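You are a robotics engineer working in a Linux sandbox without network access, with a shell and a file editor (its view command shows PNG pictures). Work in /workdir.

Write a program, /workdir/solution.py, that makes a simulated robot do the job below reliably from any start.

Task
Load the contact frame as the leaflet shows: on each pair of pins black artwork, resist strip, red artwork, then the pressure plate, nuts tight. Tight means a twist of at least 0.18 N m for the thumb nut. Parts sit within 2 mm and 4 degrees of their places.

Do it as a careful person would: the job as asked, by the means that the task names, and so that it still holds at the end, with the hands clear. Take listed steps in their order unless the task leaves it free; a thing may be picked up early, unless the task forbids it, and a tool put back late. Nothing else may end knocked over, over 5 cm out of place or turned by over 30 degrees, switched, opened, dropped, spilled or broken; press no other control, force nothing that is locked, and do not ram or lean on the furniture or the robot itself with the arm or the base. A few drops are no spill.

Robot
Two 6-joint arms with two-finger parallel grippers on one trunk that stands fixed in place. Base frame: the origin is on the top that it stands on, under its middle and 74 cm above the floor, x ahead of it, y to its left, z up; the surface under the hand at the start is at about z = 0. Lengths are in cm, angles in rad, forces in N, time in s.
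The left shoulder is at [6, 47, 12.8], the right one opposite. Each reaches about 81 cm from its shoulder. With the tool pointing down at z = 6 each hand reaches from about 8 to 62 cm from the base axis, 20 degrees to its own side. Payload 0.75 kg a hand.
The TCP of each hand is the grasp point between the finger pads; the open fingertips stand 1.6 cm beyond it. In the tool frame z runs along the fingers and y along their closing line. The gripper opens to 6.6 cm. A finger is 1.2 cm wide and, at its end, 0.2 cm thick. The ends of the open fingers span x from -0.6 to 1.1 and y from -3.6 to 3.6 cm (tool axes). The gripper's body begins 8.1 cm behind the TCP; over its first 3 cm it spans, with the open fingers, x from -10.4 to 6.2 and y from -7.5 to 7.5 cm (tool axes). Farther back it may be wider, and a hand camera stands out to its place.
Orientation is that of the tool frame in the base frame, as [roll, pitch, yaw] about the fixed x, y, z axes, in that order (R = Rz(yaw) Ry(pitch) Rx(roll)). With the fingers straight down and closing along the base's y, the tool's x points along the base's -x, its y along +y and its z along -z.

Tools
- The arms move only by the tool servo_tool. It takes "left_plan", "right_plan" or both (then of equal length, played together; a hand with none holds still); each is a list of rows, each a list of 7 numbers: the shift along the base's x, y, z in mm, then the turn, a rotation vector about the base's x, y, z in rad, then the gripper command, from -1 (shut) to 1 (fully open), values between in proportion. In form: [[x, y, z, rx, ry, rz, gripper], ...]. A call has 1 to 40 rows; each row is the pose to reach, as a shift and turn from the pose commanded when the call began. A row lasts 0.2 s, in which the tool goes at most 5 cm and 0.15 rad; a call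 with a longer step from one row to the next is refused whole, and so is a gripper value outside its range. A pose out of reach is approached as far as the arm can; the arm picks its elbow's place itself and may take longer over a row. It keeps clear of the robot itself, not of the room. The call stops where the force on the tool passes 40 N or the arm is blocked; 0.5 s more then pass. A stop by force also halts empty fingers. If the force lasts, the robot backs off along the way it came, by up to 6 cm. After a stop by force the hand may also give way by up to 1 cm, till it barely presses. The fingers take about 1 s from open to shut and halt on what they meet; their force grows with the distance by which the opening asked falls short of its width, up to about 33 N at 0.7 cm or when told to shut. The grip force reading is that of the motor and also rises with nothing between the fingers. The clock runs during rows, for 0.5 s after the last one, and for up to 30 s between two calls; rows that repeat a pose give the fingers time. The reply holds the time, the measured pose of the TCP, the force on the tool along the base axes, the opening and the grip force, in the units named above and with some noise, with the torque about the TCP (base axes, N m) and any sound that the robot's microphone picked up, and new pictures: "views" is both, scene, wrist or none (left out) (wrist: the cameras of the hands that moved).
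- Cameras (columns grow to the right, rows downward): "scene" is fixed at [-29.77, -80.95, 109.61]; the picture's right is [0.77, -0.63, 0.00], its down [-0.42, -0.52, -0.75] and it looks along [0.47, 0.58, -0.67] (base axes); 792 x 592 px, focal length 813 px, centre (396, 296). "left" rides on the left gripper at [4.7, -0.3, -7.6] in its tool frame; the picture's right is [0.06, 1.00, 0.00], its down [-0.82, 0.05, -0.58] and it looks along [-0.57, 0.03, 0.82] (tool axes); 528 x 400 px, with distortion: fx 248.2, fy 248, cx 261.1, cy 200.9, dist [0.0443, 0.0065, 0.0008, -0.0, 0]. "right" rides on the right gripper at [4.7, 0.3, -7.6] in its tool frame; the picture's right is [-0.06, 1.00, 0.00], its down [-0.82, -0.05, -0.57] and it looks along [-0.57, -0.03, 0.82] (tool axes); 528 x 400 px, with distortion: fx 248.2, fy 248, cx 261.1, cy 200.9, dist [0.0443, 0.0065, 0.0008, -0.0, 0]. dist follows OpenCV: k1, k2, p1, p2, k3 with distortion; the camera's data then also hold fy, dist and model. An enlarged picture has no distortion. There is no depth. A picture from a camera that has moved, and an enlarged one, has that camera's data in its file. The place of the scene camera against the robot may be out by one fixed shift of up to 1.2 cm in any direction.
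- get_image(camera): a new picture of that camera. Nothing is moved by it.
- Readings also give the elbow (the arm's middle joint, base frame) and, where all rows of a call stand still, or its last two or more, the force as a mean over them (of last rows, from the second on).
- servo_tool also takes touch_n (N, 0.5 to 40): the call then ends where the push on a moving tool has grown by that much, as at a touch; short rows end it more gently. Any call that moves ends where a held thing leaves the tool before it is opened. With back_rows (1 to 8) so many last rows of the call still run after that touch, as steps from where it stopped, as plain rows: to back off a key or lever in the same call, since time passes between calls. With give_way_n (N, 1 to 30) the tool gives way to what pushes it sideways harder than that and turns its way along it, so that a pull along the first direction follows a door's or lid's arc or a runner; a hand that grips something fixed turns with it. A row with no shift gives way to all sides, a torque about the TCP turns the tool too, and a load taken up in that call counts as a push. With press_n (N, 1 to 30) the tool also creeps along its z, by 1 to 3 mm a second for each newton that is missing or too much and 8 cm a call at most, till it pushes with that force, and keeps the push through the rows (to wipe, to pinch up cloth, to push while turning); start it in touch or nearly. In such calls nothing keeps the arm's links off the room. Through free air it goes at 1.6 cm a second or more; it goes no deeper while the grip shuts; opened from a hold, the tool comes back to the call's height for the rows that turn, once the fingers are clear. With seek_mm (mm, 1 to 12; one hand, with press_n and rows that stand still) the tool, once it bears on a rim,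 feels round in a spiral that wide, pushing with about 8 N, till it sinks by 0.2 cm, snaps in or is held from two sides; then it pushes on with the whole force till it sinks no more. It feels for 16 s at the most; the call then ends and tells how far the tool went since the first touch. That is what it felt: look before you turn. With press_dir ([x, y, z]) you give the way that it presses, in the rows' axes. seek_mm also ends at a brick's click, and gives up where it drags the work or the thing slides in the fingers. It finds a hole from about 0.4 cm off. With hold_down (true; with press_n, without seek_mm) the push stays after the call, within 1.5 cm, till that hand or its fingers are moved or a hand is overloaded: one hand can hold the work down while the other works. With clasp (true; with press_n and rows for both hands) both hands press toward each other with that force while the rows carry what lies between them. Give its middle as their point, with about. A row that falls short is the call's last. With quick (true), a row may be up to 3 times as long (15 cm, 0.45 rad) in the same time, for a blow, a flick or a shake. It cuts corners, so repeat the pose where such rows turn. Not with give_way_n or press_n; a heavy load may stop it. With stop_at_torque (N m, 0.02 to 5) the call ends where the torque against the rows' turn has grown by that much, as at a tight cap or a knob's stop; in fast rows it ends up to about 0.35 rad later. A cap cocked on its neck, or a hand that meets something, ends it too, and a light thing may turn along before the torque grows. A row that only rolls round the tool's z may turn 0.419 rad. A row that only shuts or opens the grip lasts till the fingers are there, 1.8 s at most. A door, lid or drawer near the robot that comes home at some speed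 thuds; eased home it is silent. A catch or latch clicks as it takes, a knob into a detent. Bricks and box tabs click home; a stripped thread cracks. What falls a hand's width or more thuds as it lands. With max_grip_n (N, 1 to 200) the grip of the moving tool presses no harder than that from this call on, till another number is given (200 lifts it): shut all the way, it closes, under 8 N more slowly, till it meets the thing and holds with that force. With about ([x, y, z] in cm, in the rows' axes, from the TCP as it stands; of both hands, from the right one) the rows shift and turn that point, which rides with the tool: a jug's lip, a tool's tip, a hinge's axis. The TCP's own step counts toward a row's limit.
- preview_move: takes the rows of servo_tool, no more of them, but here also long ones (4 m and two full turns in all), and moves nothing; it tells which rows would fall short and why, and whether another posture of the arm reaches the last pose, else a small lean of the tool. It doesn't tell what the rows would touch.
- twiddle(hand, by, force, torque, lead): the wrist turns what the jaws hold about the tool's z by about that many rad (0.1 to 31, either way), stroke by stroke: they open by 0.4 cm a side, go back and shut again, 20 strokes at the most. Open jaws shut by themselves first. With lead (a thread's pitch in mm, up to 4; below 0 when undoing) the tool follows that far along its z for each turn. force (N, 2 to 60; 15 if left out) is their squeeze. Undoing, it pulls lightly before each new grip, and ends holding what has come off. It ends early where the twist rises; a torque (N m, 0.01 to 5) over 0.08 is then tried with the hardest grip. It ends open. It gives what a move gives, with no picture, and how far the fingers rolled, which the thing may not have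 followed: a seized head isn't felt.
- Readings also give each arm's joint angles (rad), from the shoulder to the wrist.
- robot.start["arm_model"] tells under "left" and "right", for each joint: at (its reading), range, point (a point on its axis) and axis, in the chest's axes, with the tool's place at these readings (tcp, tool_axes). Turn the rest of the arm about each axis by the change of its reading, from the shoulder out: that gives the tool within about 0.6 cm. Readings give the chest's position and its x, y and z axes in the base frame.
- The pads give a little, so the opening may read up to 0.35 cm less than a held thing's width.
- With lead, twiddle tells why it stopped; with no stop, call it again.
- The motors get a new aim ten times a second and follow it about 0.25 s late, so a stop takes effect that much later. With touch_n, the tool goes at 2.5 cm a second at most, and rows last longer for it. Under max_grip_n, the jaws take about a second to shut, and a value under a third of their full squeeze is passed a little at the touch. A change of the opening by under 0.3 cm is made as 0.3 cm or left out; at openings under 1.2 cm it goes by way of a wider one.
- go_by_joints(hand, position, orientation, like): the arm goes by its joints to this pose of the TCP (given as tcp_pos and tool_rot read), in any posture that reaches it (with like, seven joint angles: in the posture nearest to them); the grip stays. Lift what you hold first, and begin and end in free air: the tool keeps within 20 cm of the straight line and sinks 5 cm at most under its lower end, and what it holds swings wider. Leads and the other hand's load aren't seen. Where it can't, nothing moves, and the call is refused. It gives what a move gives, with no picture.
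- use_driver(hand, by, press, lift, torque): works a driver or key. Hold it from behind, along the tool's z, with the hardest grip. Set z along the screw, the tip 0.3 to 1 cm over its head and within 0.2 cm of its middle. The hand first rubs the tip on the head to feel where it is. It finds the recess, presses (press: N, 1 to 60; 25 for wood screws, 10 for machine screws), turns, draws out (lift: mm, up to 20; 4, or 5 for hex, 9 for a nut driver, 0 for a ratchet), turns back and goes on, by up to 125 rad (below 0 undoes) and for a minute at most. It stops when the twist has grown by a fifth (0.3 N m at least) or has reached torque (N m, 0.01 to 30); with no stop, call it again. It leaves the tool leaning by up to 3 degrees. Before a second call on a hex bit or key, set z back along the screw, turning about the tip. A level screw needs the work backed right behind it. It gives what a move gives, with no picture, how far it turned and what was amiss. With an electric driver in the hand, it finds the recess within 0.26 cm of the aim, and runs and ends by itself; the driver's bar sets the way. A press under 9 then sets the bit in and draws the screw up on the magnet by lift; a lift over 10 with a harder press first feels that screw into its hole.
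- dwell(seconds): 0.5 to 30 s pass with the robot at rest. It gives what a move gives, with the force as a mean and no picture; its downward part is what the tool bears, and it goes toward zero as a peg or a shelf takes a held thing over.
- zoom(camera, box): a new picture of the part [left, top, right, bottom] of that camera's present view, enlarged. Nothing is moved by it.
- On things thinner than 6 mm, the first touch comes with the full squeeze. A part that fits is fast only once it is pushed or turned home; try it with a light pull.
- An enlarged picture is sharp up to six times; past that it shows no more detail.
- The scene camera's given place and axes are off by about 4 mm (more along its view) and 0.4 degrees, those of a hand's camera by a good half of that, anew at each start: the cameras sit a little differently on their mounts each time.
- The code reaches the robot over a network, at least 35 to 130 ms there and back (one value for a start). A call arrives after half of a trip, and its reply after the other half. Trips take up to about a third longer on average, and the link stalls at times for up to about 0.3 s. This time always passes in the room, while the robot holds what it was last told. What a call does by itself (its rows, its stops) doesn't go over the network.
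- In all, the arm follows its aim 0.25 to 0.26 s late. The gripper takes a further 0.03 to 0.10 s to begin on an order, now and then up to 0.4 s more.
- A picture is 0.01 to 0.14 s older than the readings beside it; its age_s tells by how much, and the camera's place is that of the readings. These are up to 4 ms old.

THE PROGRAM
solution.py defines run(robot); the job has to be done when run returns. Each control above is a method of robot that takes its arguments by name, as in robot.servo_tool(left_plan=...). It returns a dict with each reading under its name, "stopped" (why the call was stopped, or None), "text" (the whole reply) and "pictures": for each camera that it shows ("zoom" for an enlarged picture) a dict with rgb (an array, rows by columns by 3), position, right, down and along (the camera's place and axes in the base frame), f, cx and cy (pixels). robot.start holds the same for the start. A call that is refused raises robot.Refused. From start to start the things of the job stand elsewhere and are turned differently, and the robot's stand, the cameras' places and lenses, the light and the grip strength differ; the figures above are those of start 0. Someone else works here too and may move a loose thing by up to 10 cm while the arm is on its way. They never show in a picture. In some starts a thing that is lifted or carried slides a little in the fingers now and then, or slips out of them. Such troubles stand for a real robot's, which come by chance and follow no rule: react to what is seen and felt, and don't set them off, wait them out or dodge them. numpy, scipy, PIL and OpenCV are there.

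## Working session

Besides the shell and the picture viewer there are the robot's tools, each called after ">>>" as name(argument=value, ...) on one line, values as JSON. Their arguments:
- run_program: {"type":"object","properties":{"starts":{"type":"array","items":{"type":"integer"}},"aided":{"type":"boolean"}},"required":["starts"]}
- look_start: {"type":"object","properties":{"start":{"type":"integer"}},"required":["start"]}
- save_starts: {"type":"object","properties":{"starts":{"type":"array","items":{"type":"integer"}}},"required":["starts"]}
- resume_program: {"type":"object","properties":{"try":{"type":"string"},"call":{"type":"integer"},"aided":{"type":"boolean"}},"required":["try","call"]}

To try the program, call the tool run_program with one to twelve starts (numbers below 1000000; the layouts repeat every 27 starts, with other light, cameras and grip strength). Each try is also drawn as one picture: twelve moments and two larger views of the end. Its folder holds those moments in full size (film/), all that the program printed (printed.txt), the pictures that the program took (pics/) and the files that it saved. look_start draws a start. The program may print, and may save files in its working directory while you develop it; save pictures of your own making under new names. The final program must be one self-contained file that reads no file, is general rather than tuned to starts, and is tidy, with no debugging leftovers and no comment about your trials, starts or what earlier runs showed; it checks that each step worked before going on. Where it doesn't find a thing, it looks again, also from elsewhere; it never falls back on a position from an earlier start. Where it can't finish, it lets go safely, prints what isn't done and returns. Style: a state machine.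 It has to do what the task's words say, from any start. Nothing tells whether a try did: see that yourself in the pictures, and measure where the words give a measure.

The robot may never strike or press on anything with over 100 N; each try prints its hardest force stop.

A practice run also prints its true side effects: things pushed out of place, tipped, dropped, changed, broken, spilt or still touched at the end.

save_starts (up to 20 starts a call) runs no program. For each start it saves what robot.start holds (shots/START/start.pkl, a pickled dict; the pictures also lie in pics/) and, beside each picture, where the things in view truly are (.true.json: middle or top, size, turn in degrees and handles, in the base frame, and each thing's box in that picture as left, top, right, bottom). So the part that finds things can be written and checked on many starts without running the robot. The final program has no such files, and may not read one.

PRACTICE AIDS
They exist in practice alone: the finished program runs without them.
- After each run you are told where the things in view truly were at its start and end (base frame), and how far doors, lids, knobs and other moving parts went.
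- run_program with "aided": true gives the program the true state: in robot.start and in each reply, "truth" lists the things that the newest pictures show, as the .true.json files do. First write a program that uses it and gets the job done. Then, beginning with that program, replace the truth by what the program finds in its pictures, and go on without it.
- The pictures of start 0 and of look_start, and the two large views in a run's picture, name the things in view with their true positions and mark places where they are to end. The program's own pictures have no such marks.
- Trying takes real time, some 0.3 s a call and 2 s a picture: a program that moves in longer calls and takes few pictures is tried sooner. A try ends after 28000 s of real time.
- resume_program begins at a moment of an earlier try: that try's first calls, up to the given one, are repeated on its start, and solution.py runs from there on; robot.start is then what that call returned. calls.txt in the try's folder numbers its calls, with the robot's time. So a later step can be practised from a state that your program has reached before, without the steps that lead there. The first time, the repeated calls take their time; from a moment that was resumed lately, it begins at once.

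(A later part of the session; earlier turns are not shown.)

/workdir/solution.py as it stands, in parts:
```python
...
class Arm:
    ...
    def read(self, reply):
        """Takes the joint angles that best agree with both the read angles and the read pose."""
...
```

>>> run_program(starts=[1033,1034,1036,1037,1038,1039,1040,1041,1042,1043,1044,1045])

```text
start 1033: the program ran to its end; ended at 1172 s after 889 calls; force stops 0; side effects: none; picture: runs/116_start1033/film.png
truly, at the start (base frame, cm): register pin middle [23.6, 50.7, 2.1], turned 87.0 degrees; register pin middle [23.4, 46.7, 2.1], turned 87.0 degrees; register pin middle [23.2, 42.7, 2.1], turned 87.0 degrees; register pin middle [23.0, 38.7, 2.1], turned 87.0 degrees; bottom artwork middle [32.6, 40.2, 1.6], turned 8.0 degrees; resist strip middle [48.4, 42.5, 1.5], turned 8.0 degrees; top artwork middle [40.5, 41.4, 1.6], turned 8.0 degrees; bottom artwork middle [35.6, -8.5, 1.6], turned 4.0 degrees; resist strip middle [27.6, -9.0, 1.5], turned 4.0 degrees; top artwork middle [43.6, -8.0, 1.6], turned 4.0 degrees; pressure plate middle [11.9, 24.1, 1.7], turned 81.0 degrees; thumb nut middle [46.3, 22.3, 0.8], turned -134.0 degrees; thumb nut middle [20.1, 0.4, 0.8], turned -176.0 degrees; leaflet middle [59.9, -51.0, 13.3], turned -90.0 degrees; spacer sleeve middle [42.5, -33.0, 1.6], turned 90.0 degrees; spacer sleeve middle [36.5, -33.0, 1.6], turned 90.0 degrees
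truly, at the end (base frame, cm): register pin middle [36.6, 14.0, 2.9], turned 11.0 degrees; register pin middle [25.4, 14.0, 2.9], turned 34.0 degrees; register pin middle [25.4, 24.0, 2.9], turned 42.0 degrees; register pin middle [36.6, 24.0, 2.9], turned 79.0 degrees; bottom artwork middle [31.0, 24.0, 2.5], turned -90.0 degrees; resist strip middle [31.0, 24.0, 2.8], turned 90.0 degrees; top artwork middle [31.0, 24.0, 3.0], turned -90.0 degrees; bottom artwork middle [31.1, 14.1, 2.6], turned -90.0 degrees; resist strip middle [31.1, 14.1, 2.8], turned -90.0 degrees; top artwork middle [31.0, 14.1, 3.0], turned -90.0 degrees; pressure plate middle [31.1, 19.0, 4.9], turned 90.0 degrees; thumb nut middle [31.0, 29.0, 4.8], turned 110.0 degrees; thumb nut middle [31.0, 9.0, 4.8], turned 162.0 degrees; register pin holder middle [23.3, 44.7, 0.7], turned -93.0 degrees; artwork rest middle [40.5, 41.4, 0.7], turned -82.0 degrees; spacer sleeve middle [30.5, -33.0, 1.6], turned 90.0 degrees
PICK: the thumb nut is not seen at [19.3 -1.3  0. ]
The contact frame is loaded and its nuts are tight.

start 1034: the program ran to its end; ended at 1202 s after 917 calls; force stops 0; side effects: none; picture: runs/116_start1034/film.png
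truly, at the start (base frame, cm): register pin middle [18.6, 39.1, 2.1], turned 58.0 degrees; register pin middle [16.5, 35.7, 2.1], turned 58.0 degrees; register pin middle [14.4, 32.3, 2.1], turned 58.0 degrees; register pin middle [12.3, 28.9, 2.1], turned 58.0 degrees; bottom artwork middle [41.8, 41.5, 1.6], turned -1.0 degrees; resist strip middle [57.8, 41.3, 1.5], turned -1.0 degrees; top artwork middle [49.8, 41.4, 1.6], turned -1.0 degrees; bottom artwork middle [40.5, -4.5, 1.6], turned 0.0 degrees; resist strip middle [32.5, -4.5, 1.5], turned 0.0 degrees; top artwork middle [48.5, -4.5, 1.6], turned 0.0 degrees; pressure plate middle [48.1, 20.4, 1.7], turned -89.0 degrees; thumb nut middle [14.7, 11.4, 0.8], turned -53.0 degrees; thumb nut middle [40.5, -14.8, 0.8], turned -136.0 degrees; leaflet middle [59.9, -51.0, 13.3], turned -90.0 degrees; spacer sleeve middle [42.5, -33.0, 1.6], turned 90.0 degrees; spacer sleeve middle [36.5, -33.0, 1.6], turned 90.0 degrees
truly, at the end (base frame, cm): register pin middle [25.4, 14.0, 2.9], turned 34.0 degrees; register pin middle [36.6, 14.0, 2.9], turned 37.0 degrees; register pin middle [25.4, 24.0, 2.9], turned 56.0 degrees; register pin middle [36.6, 24.0, 2.9], turned 56.0 degrees; bottom artwork middle [30.9, 24.0, 2.5], turned 90.0 degrees; resist strip middle [31.0, 24.0, 2.8], turned -90.0 degrees; top artwork middle [31.0, 24.0, 3.0], turned 90.0 degrees; bottom artwork middle [30.9, 14.0, 2.6], turned -90.0 degrees; resist strip middle [31.0, 14.0, 2.8], turned -90.0 degrees; top artwork middle [30.9, 14.0, 3.0], turned -90.0 degrees; pressure plate middle [30.9, 19.0, 4.9], turned 90.0 degrees; thumb nut middle [31.0, 9.0, 4.8], turned -51.0 degrees; thumb nut middle [31.0, 29.0, 4.8], turned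 -57.0 degrees; spacer sleeve middle [30.5, -33.0, 1.6], turned 90.0 degrees; spacer sleeve middle [36.5, -33.0, 1.6], turned 90.0 degrees; spacer sleeve middle [42.5, -33.0, 1.6], turned 90.0 degrees
The contact frame is loaded and its nuts are tight.

start 1036: the program ran to its end; ended at 1086 s after 930 calls; force stops 0; side effects: none; picture: runs/116_start1036/film.png
truly, at the start (base frame, cm): register pin middle [17.9, 40.8, 2.1], turned 76.0 degrees; register pin middle [16.9, 37.0, 2.1], turned 76.0 degrees; register pin middle [16.0, 33.1, 2.1], turned 76.0 degrees; register pin middle [15.0, 29.2, 2.1], turned 76.0 degrees; bottom artwork middle [32.2, 42.5, 1.6], turned 6.0 degrees; resist strip middle [48.1, 44.1, 1.5], turned 6.0 degrees; top artwork middle [40.2, 43.3, 1.6], turned 6.0 degrees; bottom artwork middle [38.3, -4.4, 1.6], turned -10.0 degrees; resist strip middle [30.4, -2.9, 1.5], turned -10.0 degrees; top artwork middle [46.2, -5.8, 1.6], turned -10.0 degrees; pressure plate middle [46.5, 19.7, 1.7], turned -96.0 degrees; thumb nut middle [10.0, 16.2, 0.8], turned -85.0 degrees; thumb nut middle [19.5, -12.2, 0.8], turned -151.0 degrees; leaflet middle [59.9, -51.0, 13.3], turned -90.0 degrees; spacer sleeve middle [42.5, -33.0, 1.6], turned 90.0 degrees; spacer sleeve middle [36.5, -33.0, 1.6], turned 90.0 degrees
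truly, at the end (base frame, cm): register pin middle [25.4, 14.0, 2.9], turned 39.0 degrees; register pin middle [36.6, 14.0, 2.9], turned 79.0 degrees; register pin middle [25.4, 24.0, 2.9], turned 88.0 degrees; register pin middle [36.6, 24.0, 2.9], turned 101.0 degrees; bottom artwork middle [31.0, 24.0, 2.5], turned -90.0 degrees; resist strip middle [31.0, 24.0, 2.8], turned 90.0 degrees; top artwork middle [31.1, 23.9, 3.0], turned 90.0 degrees; resist strip middle [31.1, 13.9, 2.8], turned -90.0 degrees; top artwork middle [31.1, 14.0, 3.0], turned -90.0 degrees; pressure plate middle [31.0, 18.9, 4.9], turned 90.0 degrees; thumb nut middle [31.0, 9.0, 4.8], turned 180.0 degrees; thumb nut middle [31.0, 29.0, 4.8], turned 72.0 degrees; artwork rest middle [40.2, 43.3, 0.7], turned -84.0 degrees; spacer sleeve middle [30.5, -33.0, 1.6], turned 90.0 degrees; spacer sleeve middle [36.5, -33.0, 1.6], turned 90.0 degrees; bellows cup middle [30.5, -27.5, 2.0], turned -90.0 degrees
The contact frame is loaded and its nuts are tight.

start 1037: the program ran to its end; ended at 1056 s after 870 calls; force stops 0; side effects: none; picture: runs/116_start1037/film.png
truly, at the start (base frame, cm): register pin middle [23.2, 46.8, 2.1], turned 70.0 degrees; register pin middle [21.8, 43.1, 2.1], turned 70.0 degrees; register pin middle [20.5, 39.3, 2.1], turned 70.0 degrees; register pin middle [19.1, 35.5, 2.1], turned 70.0 degrees; bottom artwork middle [31.9, 42.0, 1.6], turned -5.0 degrees; resist strip middle [47.9, 40.6, 1.5], turned -5.0 degrees; top artwork middle [39.9, 41.3, 1.6], turned -5.0 degrees; bottom artwork middle [35.1, -3.2, 1.6], turned -9.0 degrees; resist strip middle [27.2, -1.9, 1.5], turned -9.0 degrees; top artwork middle [42.9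, -4.5, 1.6], turned -9.0 degrees; pressure plate middle [46.7, 18.3, 1.7], turned -93.0 degrees; thumb nut middle [25.9, -13.4, 0.8], turned 24.0 degrees; thumb nut middle [15.8, 9.2, 0.8], turned 46.0 degrees; leaflet middle [59.9, -51.0, 13.3], turned -90.0 degrees; spacer sleeve middle [42.5, -33.0, 1.6], turned 90.0 degrees; spacer sleeve middle [36.5, -33.0, 1.6], turned 90.0 degrees
truly, at the end (base frame, cm): register pin middle [36.6, 24.0, 2.9], turned 46.0 degrees; register pin middle [36.6, 14.0, 2.9], turned 34.0 degrees; register pin middle [25.4, 14.0, 2.9], turned 33.0 degrees; register pin middle [25.4, 24.0, 2.9], turned 56.0 degrees; bottom artwork middle [31.0, 23.9, 2.5], turned -90.0 degrees; resist strip middle [31.0, 23.9, 2.8], turned 90.0 degrees; top artwork middle [31.0, 23.9, 3.0], turned -90.0 degrees; bottom artwork middle [31.1, 14.0, 2.6], turned -90.0 degrees; resist strip middle [31.0, 14.0, 2.8], turned -90.0 degrees; top artwork middle [31.1, 14.0, 3.0], turned -90.0 degrees; pressure plate middle [31.0, 18.9, 4.9], turned 90.0 degrees; thumb nut middle [31.0, 29.0, 4.8], turned -176.0 degrees; thumb nut middle [31.0, 9.0, 4.8], turned 41.0 degrees; artwork rest middle [39.9, 41.3, 0.7], turned -95.0 degrees; register pin holder middle [21.2, 41.2, 0.7], turned -109.0 degrees; spacer sleeve middle [30.5, -33.0, 1.6], turned 90.0 degrees
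The contact frame is loaded and its nuts are tight.

start 1038: the program ran to its end; ended at 1259 s after 936 calls; force stops 0; side effects: none; picture: runs/116_start1038/film.png
truly, at the start (base frame, cm): register pin middle [20.6, 48.9, 2.1], turned 80.0 degrees; register pin middle [19.9, 44.9, 2.1], turned 80.0 degrees; register pin middle [19.2, 41.0, 2.1], turned 80.0 degrees; register pin middle [18.5, 37.0, 2.1], turned 80.0 degrees; bottom artwork middle [32.3, 42.4, 1.6], turned 3.0 degrees; resist strip middle [48.3, 43.1, 1.5], turned 3.0 degrees; top artwork middle [40.3, 42.8, 1.6], turned 3.0 degrees; bottom artwork middle [40.3, -2.3, 1.6], turned 3.0 degrees; resist strip middle [32.3, -2.8, 1.5], turned 3.0 degrees; top artwork middle [48.3, -1.8, 1.6], turned 3.0 degrees; pressure plate middle [48.3, 21.4, 1.7], turned -89.0 degrees; thumb nut middle [18.5, -15.0, 0.8], turned -88.0 degrees; thumb nut middle [26.1, -14.1, 0.8], turned -47.0 degrees; leaflet middle [59.9, -51.0, 13.3], turned -90.0 degrees; spacer sleeve middle [42.5, -33.0, 1.6], turned 90.0 degrees; spacer sleeve middle [36.5, -33.0, 1.6], turned 90.0 degrees
truly, at the end (base frame, cm): register pin middle [25.4, 24.0, 2.9], turned 34.0 degrees; register pin middle [25.4, 14.0, 2.9], turned 34.0 degrees; register pin middle [36.6, 14.0, 2.9], turned 56.0 degrees; register pin middle [36.6, 24.0, 2.9], turned 95.0 degrees; bottom artwork middle [31.0, 24.0, 2.5], turned -90.0 degrees; resist strip middle [31.0, 24.0, 2.8], turned 90.0 degrees; top artwork middle [31.0, 23.9, 3.0], turned 90.0 degrees; resist strip middle [30.9, 14.1, 2.8], turned -90.0 degrees; top artwork middle [31.0, 14.0, 3.0], turned -90.0 degrees; pressure plate middle [30.9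, 19.1, 4.9], turned 90.0 degrees; thumb nut middle [31.0, 29.0, 4.8], turned 68.0 degrees; thumb nut middle [31.0, 9.0, 4.8], turned 180.0 degrees; artwork rest middle [40.3, 42.8, 0.7], turned -87.0 degrees; register pin holder middle [19.4, 43.0, 0.7], turned -100.0 degrees; spacer sleeve middle [30.5, -33.0, 1.6], turned 90.0 degrees; spacer sleeve middle [36.5, -33.0, 1.6], turned 90.0 degrees
SCREW: the left hand is held off [31.5  9.8  6.6]
The contact frame is loaded and its nuts are tight.

start 1039: the program ran to its end; ended at 1117 s after 860 calls; force stops 0; side effects: none; picture: runs/116_start1039/film.png
truly, at the start (base frame, cm): register pin middle [21.2, 49.2, 2.1], turned 101.0 degrees; register pin middle [22.0, 45.3, 2.1], turned 101.0 degrees; register pin middle [22.7, 41.4, 2.1], turned 101.0 degrees; register pin middle [23.5, 37.4, 2.1], turned 101.0 degrees; bottom artwork middle [31.4, 43.4, 1.6], turned 3.0 degrees; resist strip middle [47.3, 44.2, 1.5], turned 3.0 degrees; top artwork middle [39.3, 43.8, 1.6], turned 3.0 degrees; bottom artwork middle [37.2, -2.2, 1.6], turned 4.0 degrees; resist strip middle [29.3, -2.7, 1.5], turned 4.0 degrees; top artwork middle [45.2, -1.6, 1.6], turned 4.0 degrees; pressure plate middle [46.6, 19.5, 1.7], turned -82.0 degrees; thumb nut middle [9.8, 10.0, 0.8], turned 17.0 degrees; thumb nut middle [26.7, -13.5, 0.8], turned -138.0 degrees; leaflet middle [59.9, -51.0, 13.3], turned -90.0 degrees; spacer sleeve middle [42.5, -33.0, 1.6], turned 90.0 degrees; spacer sleeve middle [36.5, -33.0, 1.6], turned 90.0 degrees
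truly, at the end (base frame, cm): register pin middle [25.4, 14.0, 2.9], turned 34.0 degrees; register pin middle [36.6, 14.0, 2.9], turned 56.0 degrees; register pin middle [25.4, 24.0, 2.9], turned 79.0 degrees; register pin middle [36.6, 24.0, 2.9], turned 124.0 degrees; bottom artwork middle [31.0, 24.1, 2.5], turned 90.0 degrees; resist strip middle [31.0, 24.1, 2.8], turned 90.0 degrees; top artwork middle [30.9, 24.0, 3.0], turned 90.0 degrees; resist strip middle [31.0, 13.9, 2.8], turned -90.0 degrees; top artwork middle [31.0, 13.9, 3.0], turned -90.0 degrees; pressure plate middle [30.9, 19.0, 4.9], turned 90.0 degrees; thumb nut middle [31.0, 9.0, 4.8], turned 31.0 degrees; thumb nut middle [31.0, 29.0, 4.8], turned 15.0 degrees; artwork rest middle [39.3, 43.8, 0.7], turned -87.0 degrees; register pin holder middle [22.3, 43.4, 0.7], turned -80.0 degrees; spacer sleeve middle [30.5, -33.0, 1.6], turned 90.0 degrees; spacer sleeve middle [36.5, -33.0, 1.6], turned 90.0 degrees
The contact frame is loaded and its nuts are tight.

start 1040: the program ran to its end; ended at 1201 s after 959 calls; force stops 0; side effects: none; picture: runs/116_start1040/film.png
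truly, at the start (base frame, cm): register pin middle [19.3, 42.5, 2.1], turned 61.0 degrees; register pin middle [17.4, 39.0, 2.1], turned 61.0 degrees; register pin middle [15.5, 35.5, 2.1], turned 61.0 degrees; register pin middle [13.5, 32.0, 2.1], turned 61.0 degrees; bottom artwork middle [31.8, 40.9, 1.6], turned 3.0 degrees; resist strip middle [47.8, 41.8, 1.5], turned 3.0 degrees; top artwork middle [39.8, 41.4, 1.6], turned 3.0 degrees; bottom artwork middle [36.3, -3.6, 1.6], turned 3.0 degrees; resist strip middle [28.3, -4.1, 1.5], turned 3.0 degrees; top artwork middle [44.3, -3.2, 1.6], turned 3.0 degrees; pressure plate middle [46.3, 19.6, 1.7], turned -89.0 degrees; thumb nut middle [6.6, 10.9, 0.8], turned 31.0 degrees; thumb nut middle [25.4, -14.4, 0.8], turned 97.0 degrees; artwork rest middle [36.3, -3.6, 0.7], turned -87.0 degrees; artwork rest middle [39.8, 41.4, 0.7], turned -87.0 degrees; contact frame base middle [31.0, 19.0, 2.7], turned -90.0 degrees
truly, at the end (base frame, cm): register pin middle [25.4, 14.0, 2.9], turned 15.0 degrees; register pin middle [36.6, 14.0, 2.9], turned 56.0 degrees; register pin middle [25.4, 24.0, 2.9], turned 56.0 degrees; register pin middle [36.6, 24.0, 2.9], turned 94.0 degrees; bottom artwork middle [31.0, 23.9, 2.5], turned -90.0 degrees; resist strip middle [31.0, 23.9, 2.8], turned 90.0 degrees; top artwork middle [31.0, 23.9, 3.0], turned 90.0 degrees; resist strip middle [31.1, 14.0, 2.8], turned -90.0 degrees; top artwork middle [31.0, 13.9, 3.0], turned -90.0 degrees; pressure plate middle [31.0, 19.0, 4.9], turned 90.0 degrees; thumb nut middle [31.0, 29.0, 4.8], turned -138.0 degrees; thumb nut middle [31.0, 9.0, 4.8], turned -19.0 degrees; artwork rest middle [39.8, 41.4, 0.7], turned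 -87.0 degrees; spacer sleeve middle [30.5, -33.0, 1.6], turned 90.0 degrees; spacer sleeve middle [36.5, -33.0, 1.6], turned 90.0 degrees; bellows cup middle [30.5, -27.5, 2.0], turned -90.0 degrees
PICK: the register pin is not seen at [19.3 40.   0.4]
The contact frame is loaded and its nuts are tight.

start 1041: the program ran to its end; ended at 1075 s after 865 calls; force stops 0; side effects: none; picture: runs/116_start1041/film.png
truly, at the start (base frame, cm): register pin middle [19.9, 49.7, 2.1], turned 107.0 degrees; register pin middle [21.1, 45.9, 2.1], turned 107.0 degrees; register pin middle [22.2, 42.0, 2.1], turned 107.0 degrees; register pin middle [23.4, 38.2, 2.1], turned 107.0 degrees; bottom artwork middle [33.5, 41.9, 1.6], turned 0.0 degrees; resist strip middle [49.5, 41.9, 1.5], turned 0.0 degrees; top artwork middle [41.5, 41.9, 1.6], turned 0.0 degrees; bottom artwork middle [32.9, -4.3, 1.6], turned -14.0 degrees; resist strip middle [25.1, -2.4, 1.5], turned -14.0 degrees; top artwork middle [40.7, -6.2, 1.6], turned -14.0 degrees; pressure plate middle [46.6, 16.0, 1.7], turned -89.0 degrees; thumb nut middle [13.3, 33.2, 0.8], turned 27.0 degrees; thumb nut middle [22.1, -15.1, 0.8], turned -92.0 degrees; leaflet middle [59.9, -51.0, 13.3], turned -90.0 degrees; spacer sleeve middle [42.5, -33.0, 1.6], turned 90.0 degrees; spacer sleeve middle [36.5, -33.0, 1.6], turned 90.0 degrees
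truly, at the end (base frame, cm): register pin middle [25.4, 14.0, 2.9], turned 33.0 degrees; register pin middle [36.6, 14.0, 2.9], turned 56.0 degrees; register pin middle [25.4, 24.0, 2.9], turned 78.0 degrees; register pin middle [36.6, 24.0, 2.9], turned 147.0 degrees; bottom artwork middle [31.0, 24.0, 2.5], turned -90.0 degrees; resist strip middle [31.0, 23.9, 2.8], turned 90.0 degrees; top artwork middle [31.0, 23.9, 3.0], turned -90.0 degrees; bottom artwork middle [31.0, 14.0, 2.6], turned -90.0 degrees; resist strip middle [31.0, 14.0, 2.8], turned 90.0 degrees; top artwork middle [30.9, 14.0, 3.0], turned -90.0 degrees; pressure plate middle [30.9, 19.0, 4.9], turned 90.0 degrees; thumb nut middle [31.0, 29.0, 4.8], turned -25.0 degrees; thumb nut middle [31.0, 9.0, 4.8], turned 125.0 degrees; artwork rest middle [41.5, 41.9, 0.7], turned -90.0 degrees; register pin holder middle [21.5, 43.9, 0.7], turned -73.0 degrees; spacer sleeve middle [30.5, -33.0, 1.6], turned 90.0 degrees
The contact frame is loaded and its nuts are tight.

start 1042: the program ran to its end; ended at 1153 s after 906 calls; force stops 0; side effects: none; picture: runs/116_start1042/film.png
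truly, at the start (base frame, cm): register pin middle [18.7, 42.7, 2.1], turned 81.0 degrees; register pin middle [18.0, 38.7, 2.1], turned 81.0 degrees; register pin middle [17.4, 34.8, 2.1], turned 81.0 degrees; register pin middle [16.8, 30.8, 2.1], turned 81.0 degrees; bottom artwork middle [33.0, 44.2, 1.6], turned -6.0 degrees; resist strip middle [48.9, 42.4, 1.5], turned -6.0 degrees; top artwork middle [40.9, 43.3, 1.6], turned -6.0 degrees; bottom artwork middle [41.3, -7.0, 1.6], turned -1.0 degrees; resist strip middle [33.3, -6.8, 1.5], turned -1.0 degrees; top artwork middle [49.3, -7.1, 1.6], turned -1.0 degrees; pressure plate middle [48.0, 21.1, 1.7], turned -90.0 degrees; thumb nut middle [24.4, 1.1, 0.8], turned 32.0 degrees; thumb nut middle [16.5, -12.2, 0.8], turned 104.0 degrees; leaflet middle [59.9, -51.0, 13.3], turned -90.0 degrees; spacer sleeve middle [42.5, -33.0, 1.6], turned 90.0 degrees; spacer sleeve middle [36.5, -33.0, 1.6], turned 90.0 degrees
truly, at the end (base frame, cm): register pin middle [25.4, 14.0, 2.9], turned 41.0 degrees; register pin middle [36.6, 14.0, 2.9], turned 78.0 degrees; register pin middle [25.4, 24.0, 2.9], turned 93.0 degrees; register pin middle [36.6, 24.0, 2.9], turned 137.0 degrees; bottom artwork middle [31.0, 24.0, 2.5], turned 90.0 degrees; resist strip middle [31.0, 24.0, 2.8], turned 90.0 degrees; top artwork middle [31.0, 24.0, 3.0], turned 90.0 degrees; resist strip middle [31.1, 14.0, 2.8], turned -90.0 degrees; top artwork middle [31.0, 14.0, 3.0], turned -90.0 degrees; pressure plate middle [30.9, 19.1, 4.9], turned 90.0 degrees; thumb nut middle [31.0, 9.0, 4.8], turned 46.0 degrees; thumb nut middle [31.0, 29.0, 4.8], turned -46.0 degrees; artwork rest middle [40.9, 43.3, 0.7], turned -96.0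 degrees; spacer sleeve middle [30.5, -33.0, 1.6], turned 90.0 degrees; spacer sleeve middle [36.5, -33.0, 1.6], turned 90.0 degrees; spacer sleeve middle [24.5, -33.0, 1.6], turned 90.0 degrees
PLACE: the left hand stopped: stopped in row 8 (left hand): the held thing left the tool; the commanded pose is now the measured one
The contact frame is loaded and its nuts are tight.

start 1043: the program ran to its end; ended at 1044 s after 849 calls; force stops 0; side effects: none; picture: runs/116_start1043/film.png
truly, at the start (base frame, cm): register pin middle [24.2, 49.0, 2.1], turned 77.0 degrees; register pin middle [23.3, 45.1, 2.1], turned 77.0 degrees; register pin middle [22.4, 41.2, 2.1], turned 77.0 degrees; register pin middle [21.6, 37.3, 2.1], turned 77.0 degrees; bottom artwork middle [31.5, 44.2, 1.6], turned 2.0 degrees; resist strip middle [47.5, 44.7, 1.5], turned 2.0 degrees; top artwork middle [39.5, 44.4, 1.6], turned 2.0 degrees; bottom artwork middle [36.7, -4.7, 1.6], turned -8.0 degrees; resist strip middle [28.8, -3.5, 1.5], turned -8.0 degrees; top artwork middle [44.6, -5.8, 1.6], turned -8.0 degrees; pressure plate middle [45.2, 16.8, 1.7], turned -91.0 degrees; thumb nut middle [19.2, -12.4, 0.8], turned 170.0 degrees; thumb nut middle [25.2, -15.5, 0.8], turned 158.0 degrees; leaflet middle [59.9, -51.0, 13.3], turned -90.0 degrees; spacer sleeve middle [42.5, -33.0, 1.6], turned 90.0 degrees; spacer sleeve middle [36.5, -33.0, 1.6], turned 90.0 degrees
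truly, at the end (base frame, cm): register pin middle [25.4, 24.0, 2.9], turned 34.0 degrees; register pin middle [25.4, 14.0, 2.9], turned 11.0 degrees; register pin middle [36.6, 14.0, 2.9], turned 36.0 degrees; register pin middle [36.6, 24.0, 2.9], turned 79.0 degrees; bottom artwork middle [31.0, 24.1, 2.5], turned 90.0 degrees; resist strip middle [31.0, 24.1, 2.8], turned 90.0 degrees; top artwork middle [31.0, 24.0, 3.0], turned 90.0 degrees; bottom artwork middle [31.0, 14.0, 2.6], turned -90.0 degrees; resist strip middle [31.1, 14.0, 2.8], turned -90.0 degrees; top artwork middle [31.1, 14.1, 3.0], turned -90.0 degrees; pressure plate middle [31.0, 19.1, 4.9], turned 90.0 degrees; thumb nut middle [31.0, 9.0, 4.8], turned 124.0 degrees; thumb nut middle [31.0, 29.0, 4.8], turned -65.0 degrees; artwork rest middle [39.5, 44.4, 0.7], turned -88.0 degrees; register pin holder middle [22.8, 43.2, 0.7], turned -102.0 degrees; spacer sleeve middle [30.5, -33.0, 1.6], turned 90.0 degrees
The contact frame is loaded and its nuts are tight.

start 1044: the program ran to its end; ended at 1061 s after 877 calls; force stops 0; side effects: none; picture: runs/116_start1044/film.png
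truly, at the start (base frame, cm): register pin middle [15.9, 38.4, 2.1], turned 98.0 degrees; register pin middle [16.5, 34.4, 2.1], turned 98.0 degrees; register pin middle [17.0, 30.5, 2.1], turned 98.0 degrees; register pin middle [17.6, 26.5, 2.1], turned 98.0 degrees; bottom artwork middle [32.5, 45.4, 1.6], turned -11.0 degrees; resist strip middle [48.2, 42.4, 1.5], turned -11.0 degrees; top artwork middle [40.3, 43.9, 1.6], turned -11.0 degrees; bottom artwork middle [34.4, -3.1, 1.6], turned -3.0 degrees; resist strip middle [26.5, -2.6, 1.5], turned -3.0 degrees; top artwork middle [42.4, -3.5, 1.6], turned -3.0 degrees; pressure plate middle [45.9, 19.4, 1.7], turned -86.0 degrees; thumb nut middle [10.2, 11.0, 0.8], turned -78.0 degrees; thumb nut middle [16.2, 8.3, 0.8], turned -15.0 degrees; leaflet middle [59.9, -51.0, 13.3], turned -90.0 degrees; spacer sleeve middle [42.5, -33.0, 1.6], turned 90.0 degrees; spacer sleeve middle [36.5, -33.0, 1.6], turned 90.0 degrees
truly, at the end (base frame, cm): register pin middle [25.4, 14.0, 2.9], turned 79.0 degrees; register pin middle [36.6, 14.0, 2.9], turned 142.0 degrees; register pin middle [25.4, 24.0, 2.9], turned 142.0 degrees; register pin middle [36.6, 24.0, 2.9], turned 148.0 degrees; bottom artwork middle [31.0, 24.0, 2.5], turned -90.0 degrees; resist strip middle [31.0, 24.0, 2.8], turned -90.0 degrees; top artwork middle [31.0, 23.9, 3.0], turned 90.0 degrees; resist strip middle [31.1, 13.9, 2.8], turned -90.0 degrees; top artwork middle [31.0, 14.0, 3.0], turned -90.0 degrees; pressure plate middle [31.0, 19.0, 4.9], turned 90.0 degrees; thumb nut middle [31.0, 29.0, 4.8], turned 158.0 degrees; thumb nut middle [31.0, 9.0, 4.8], turned -44.0 degrees; artwork rest middle [40.3, 43.9, 0.7],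 turned -101.0 degrees; spacer sleeve middle [30.5, -33.0, 1.6], turned 90.0 degrees; spacer sleeve middle [36.5, -33.0, 1.6], turned 90.0 degrees; bellows cup middle [30.5, -27.5, 2.0], turned -90.0 degrees
The contact frame is loaded and its nuts are tight.

start 1045: the program ran to its end; ended at 1164 s after 933 calls; force stops 0; side effects: none; picture: runs/116_start1045/film.png
truly, at the start (base frame, cm): register pin middle [23.3, 50.8, 2.1], turned 77.0 degrees; register pin middle [22.4, 46.9, 2.1], turned 77.0 degrees; register pin middle [21.5, 43.0, 2.1], turned 77.0 degrees; register pin middle [20.7, 39.1, 2.1], turned 77.0 degrees; bottom artwork middle [33.5, 43.8, 1.6], turned -7.0 degrees; resist strip middle [49.4, 41.7, 1.5], turned -7.0 degrees; top artwork middle [41.5, 42.7, 1.6], turned -7.0 degrees; bottom artwork middle [41.7, -2.7, 1.6], turned 5.0 degrees; resist strip middle [33.7, -3.4, 1.5], turned 5.0 degrees; top artwork middle [49.6, -2.0, 1.6], turned 5.0 degrees; pressure plate middle [46.6, 18.9, 1.7], turned -98.0 degrees; thumb nut middle [12.4, 13.1, 0.8], turned -115.0 degrees; thumb nut middle [46.1, -14.2, 0.8], turned -153.0 degrees; artwork rest middle [41.7, -2.7, 0.7], turned -85.0 degrees; artwork rest middle [41.5, 42.7, 0.7], turned -97.0 degrees; contact frame base middle [31.0, 19.0, 2.7], turned -90.0 degrees
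truly, at the end (base frame, cm): register pin middle [36.6, 24.1, 2.9], turned 33.0 degrees; register pin middle [36.6, 14.1, 2.9], turned 34.0 degrees; register pin middle [25.4, 14.0, 2.9], turned 33.0 degrees; register pin middle [25.4, 24.0, 2.9], turned 56.0 degrees; bottom artwork middle [31.0, 24.1, 2.5], turned -90.0 degrees; resist strip middle [31.0, 24.1, 2.8], turned -90.0 degrees; top artwork middle [31.0, 24.0, 3.0], turned -90.0 degrees; bottom artwork middle [31.0, 14.0, 2.6], turned -90.0 degrees; resist strip middle [31.1, 14.0, 2.8], turned -90.0 degrees; top artwork middle [30.9, 14.1, 3.0], turned -90.0 degrees; pressure plate middle [30.9, 19.0, 4.9], turned 90.0 degrees; thumb nut middle [31.0, 9.0, 4.8], turned -124.0 degrees; thumb nut middle [31.0, 29.0, 4.8], turned 150.0 degrees; register pin holder middle [22.0, 44.9, 0.7], turned -103.0 degrees; artwork rest middle [41.5, 42.7, 0.7], turned -97.0 degrees; spacer sleeve middle [30.5, -33.0, 1.6], turned 90.0 degrees
PICK: the pressure plate is not seen at [47.4 19.2  0. ]
The contact frame is loaded and its nuts are tight.
```

```bash
cd /workdir && grep -n "#" solution.py | grep -v "# ---" | sed 's/^\([0-9]*\):.*# /\1 /' | cut -c1-120; python3 - <<'E'
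import ast,re
src=open('/workdir/solution.py').read(); t=ast.parse(src)
names=[n.name for n in ast.walk(t) if isinstance(n,(ast.FunctionDef,ast.ClassDef))]
names+=[x.id for n in t.body if isinstance(n,ast.Assign) for tg in n.targets for x in ast.walk(tg) if isinstance(x,ast.Name)]
print('used once:',[n for n in set(names) if len(re.findall(r'\b'+n+r'\b',src,flags=re.I))<2])
E
```

```text
20 Geometry. Lengths are in cm, poses are 4 x 4 matrices.
94 Pictures, and fitting a part's edges to them
97 How (red, green, blue) change from outside an edge to inside it, under the safelight.
308 the shape's pose in camera axes
309 share of its edges that lie in the pictures
310 share of those that the pictures confirm
311 of shift and turn, in the shape's own axes
381 The things' shapes. Each has its origin in the middle of its underside.
508 The kinds of thing, how each is found and taken, and where it goes on the frame
520 from its middle to its farthest edge
522 heights above the bench at which its edges are sought
523 how far it is turned either way in that search
524 the least share of its edges that a find must match
525 the least share that must be confirmed once it is fitted
526 heights at which it may lie, the likeliest first
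527 how far off it may be at a first look
529 the points that have to meet their holes, pins or studs
530 turns about its upright that leave it the same
531 ways to take it, best first: cm off its middle, degrees of lean
532 degrees by which the hand may also lean sideways on it
533 height on the part to which the fingertips go
534 what the fingers close on
575 how uncertain its place was when it was found
597 how far above that place it first meets its hole, pins or studs
598 how far above that place the fingers open
599 whether a part has been let go over it
601 what a nut on it has been felt to withstand, in N m
619 Searching a picture for a shape that may lie anywhere on the bench
763 An arm: its kinematics, their calibration from pictures, and its moves
767 middle of the fingers' ends, in tool axes
985 poses that something kept the hand from
1206 What is known about the bench
1234 farther than this from the frame, it isn't known what stands there
1240 finds that came to nothing
1353 What a hand can do at the bench
1356 the point of the fingers that a nut is turned about
1357 the wrist rolls from this angle to its opposite
1358 N m
1359 what is aimed at, and what is not to be passed
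1360 what the wrist's friction may add to a reading
1375 the thing that it holds, with its pose in tool axes
1376 how far it strays from the cheapest pose, so as not to repeat what has failed
1501 these are the black artwork's edges
1759 how well the pads bite depends on where they meet the ribs
1790 The job, as a state machine
1817 how often a strip may be slid out of a tight spot
1818 the cost above which a grasp is left to the other hand
1823 the hand that is at work; the other one is parked
1824 the seat that is being filled
1825 the loose part that is meant for it
1826 where a part that has gone missing was
1828 how often the pin holder may still be drawn out by 2 cm
1831 A nut tightened alone would tip the plate, so the first is only run down before the second is tight.
1841 whatever it was, the hand has to get clear of the work
1871 a trouble may have shifted the frame
used once: []
```

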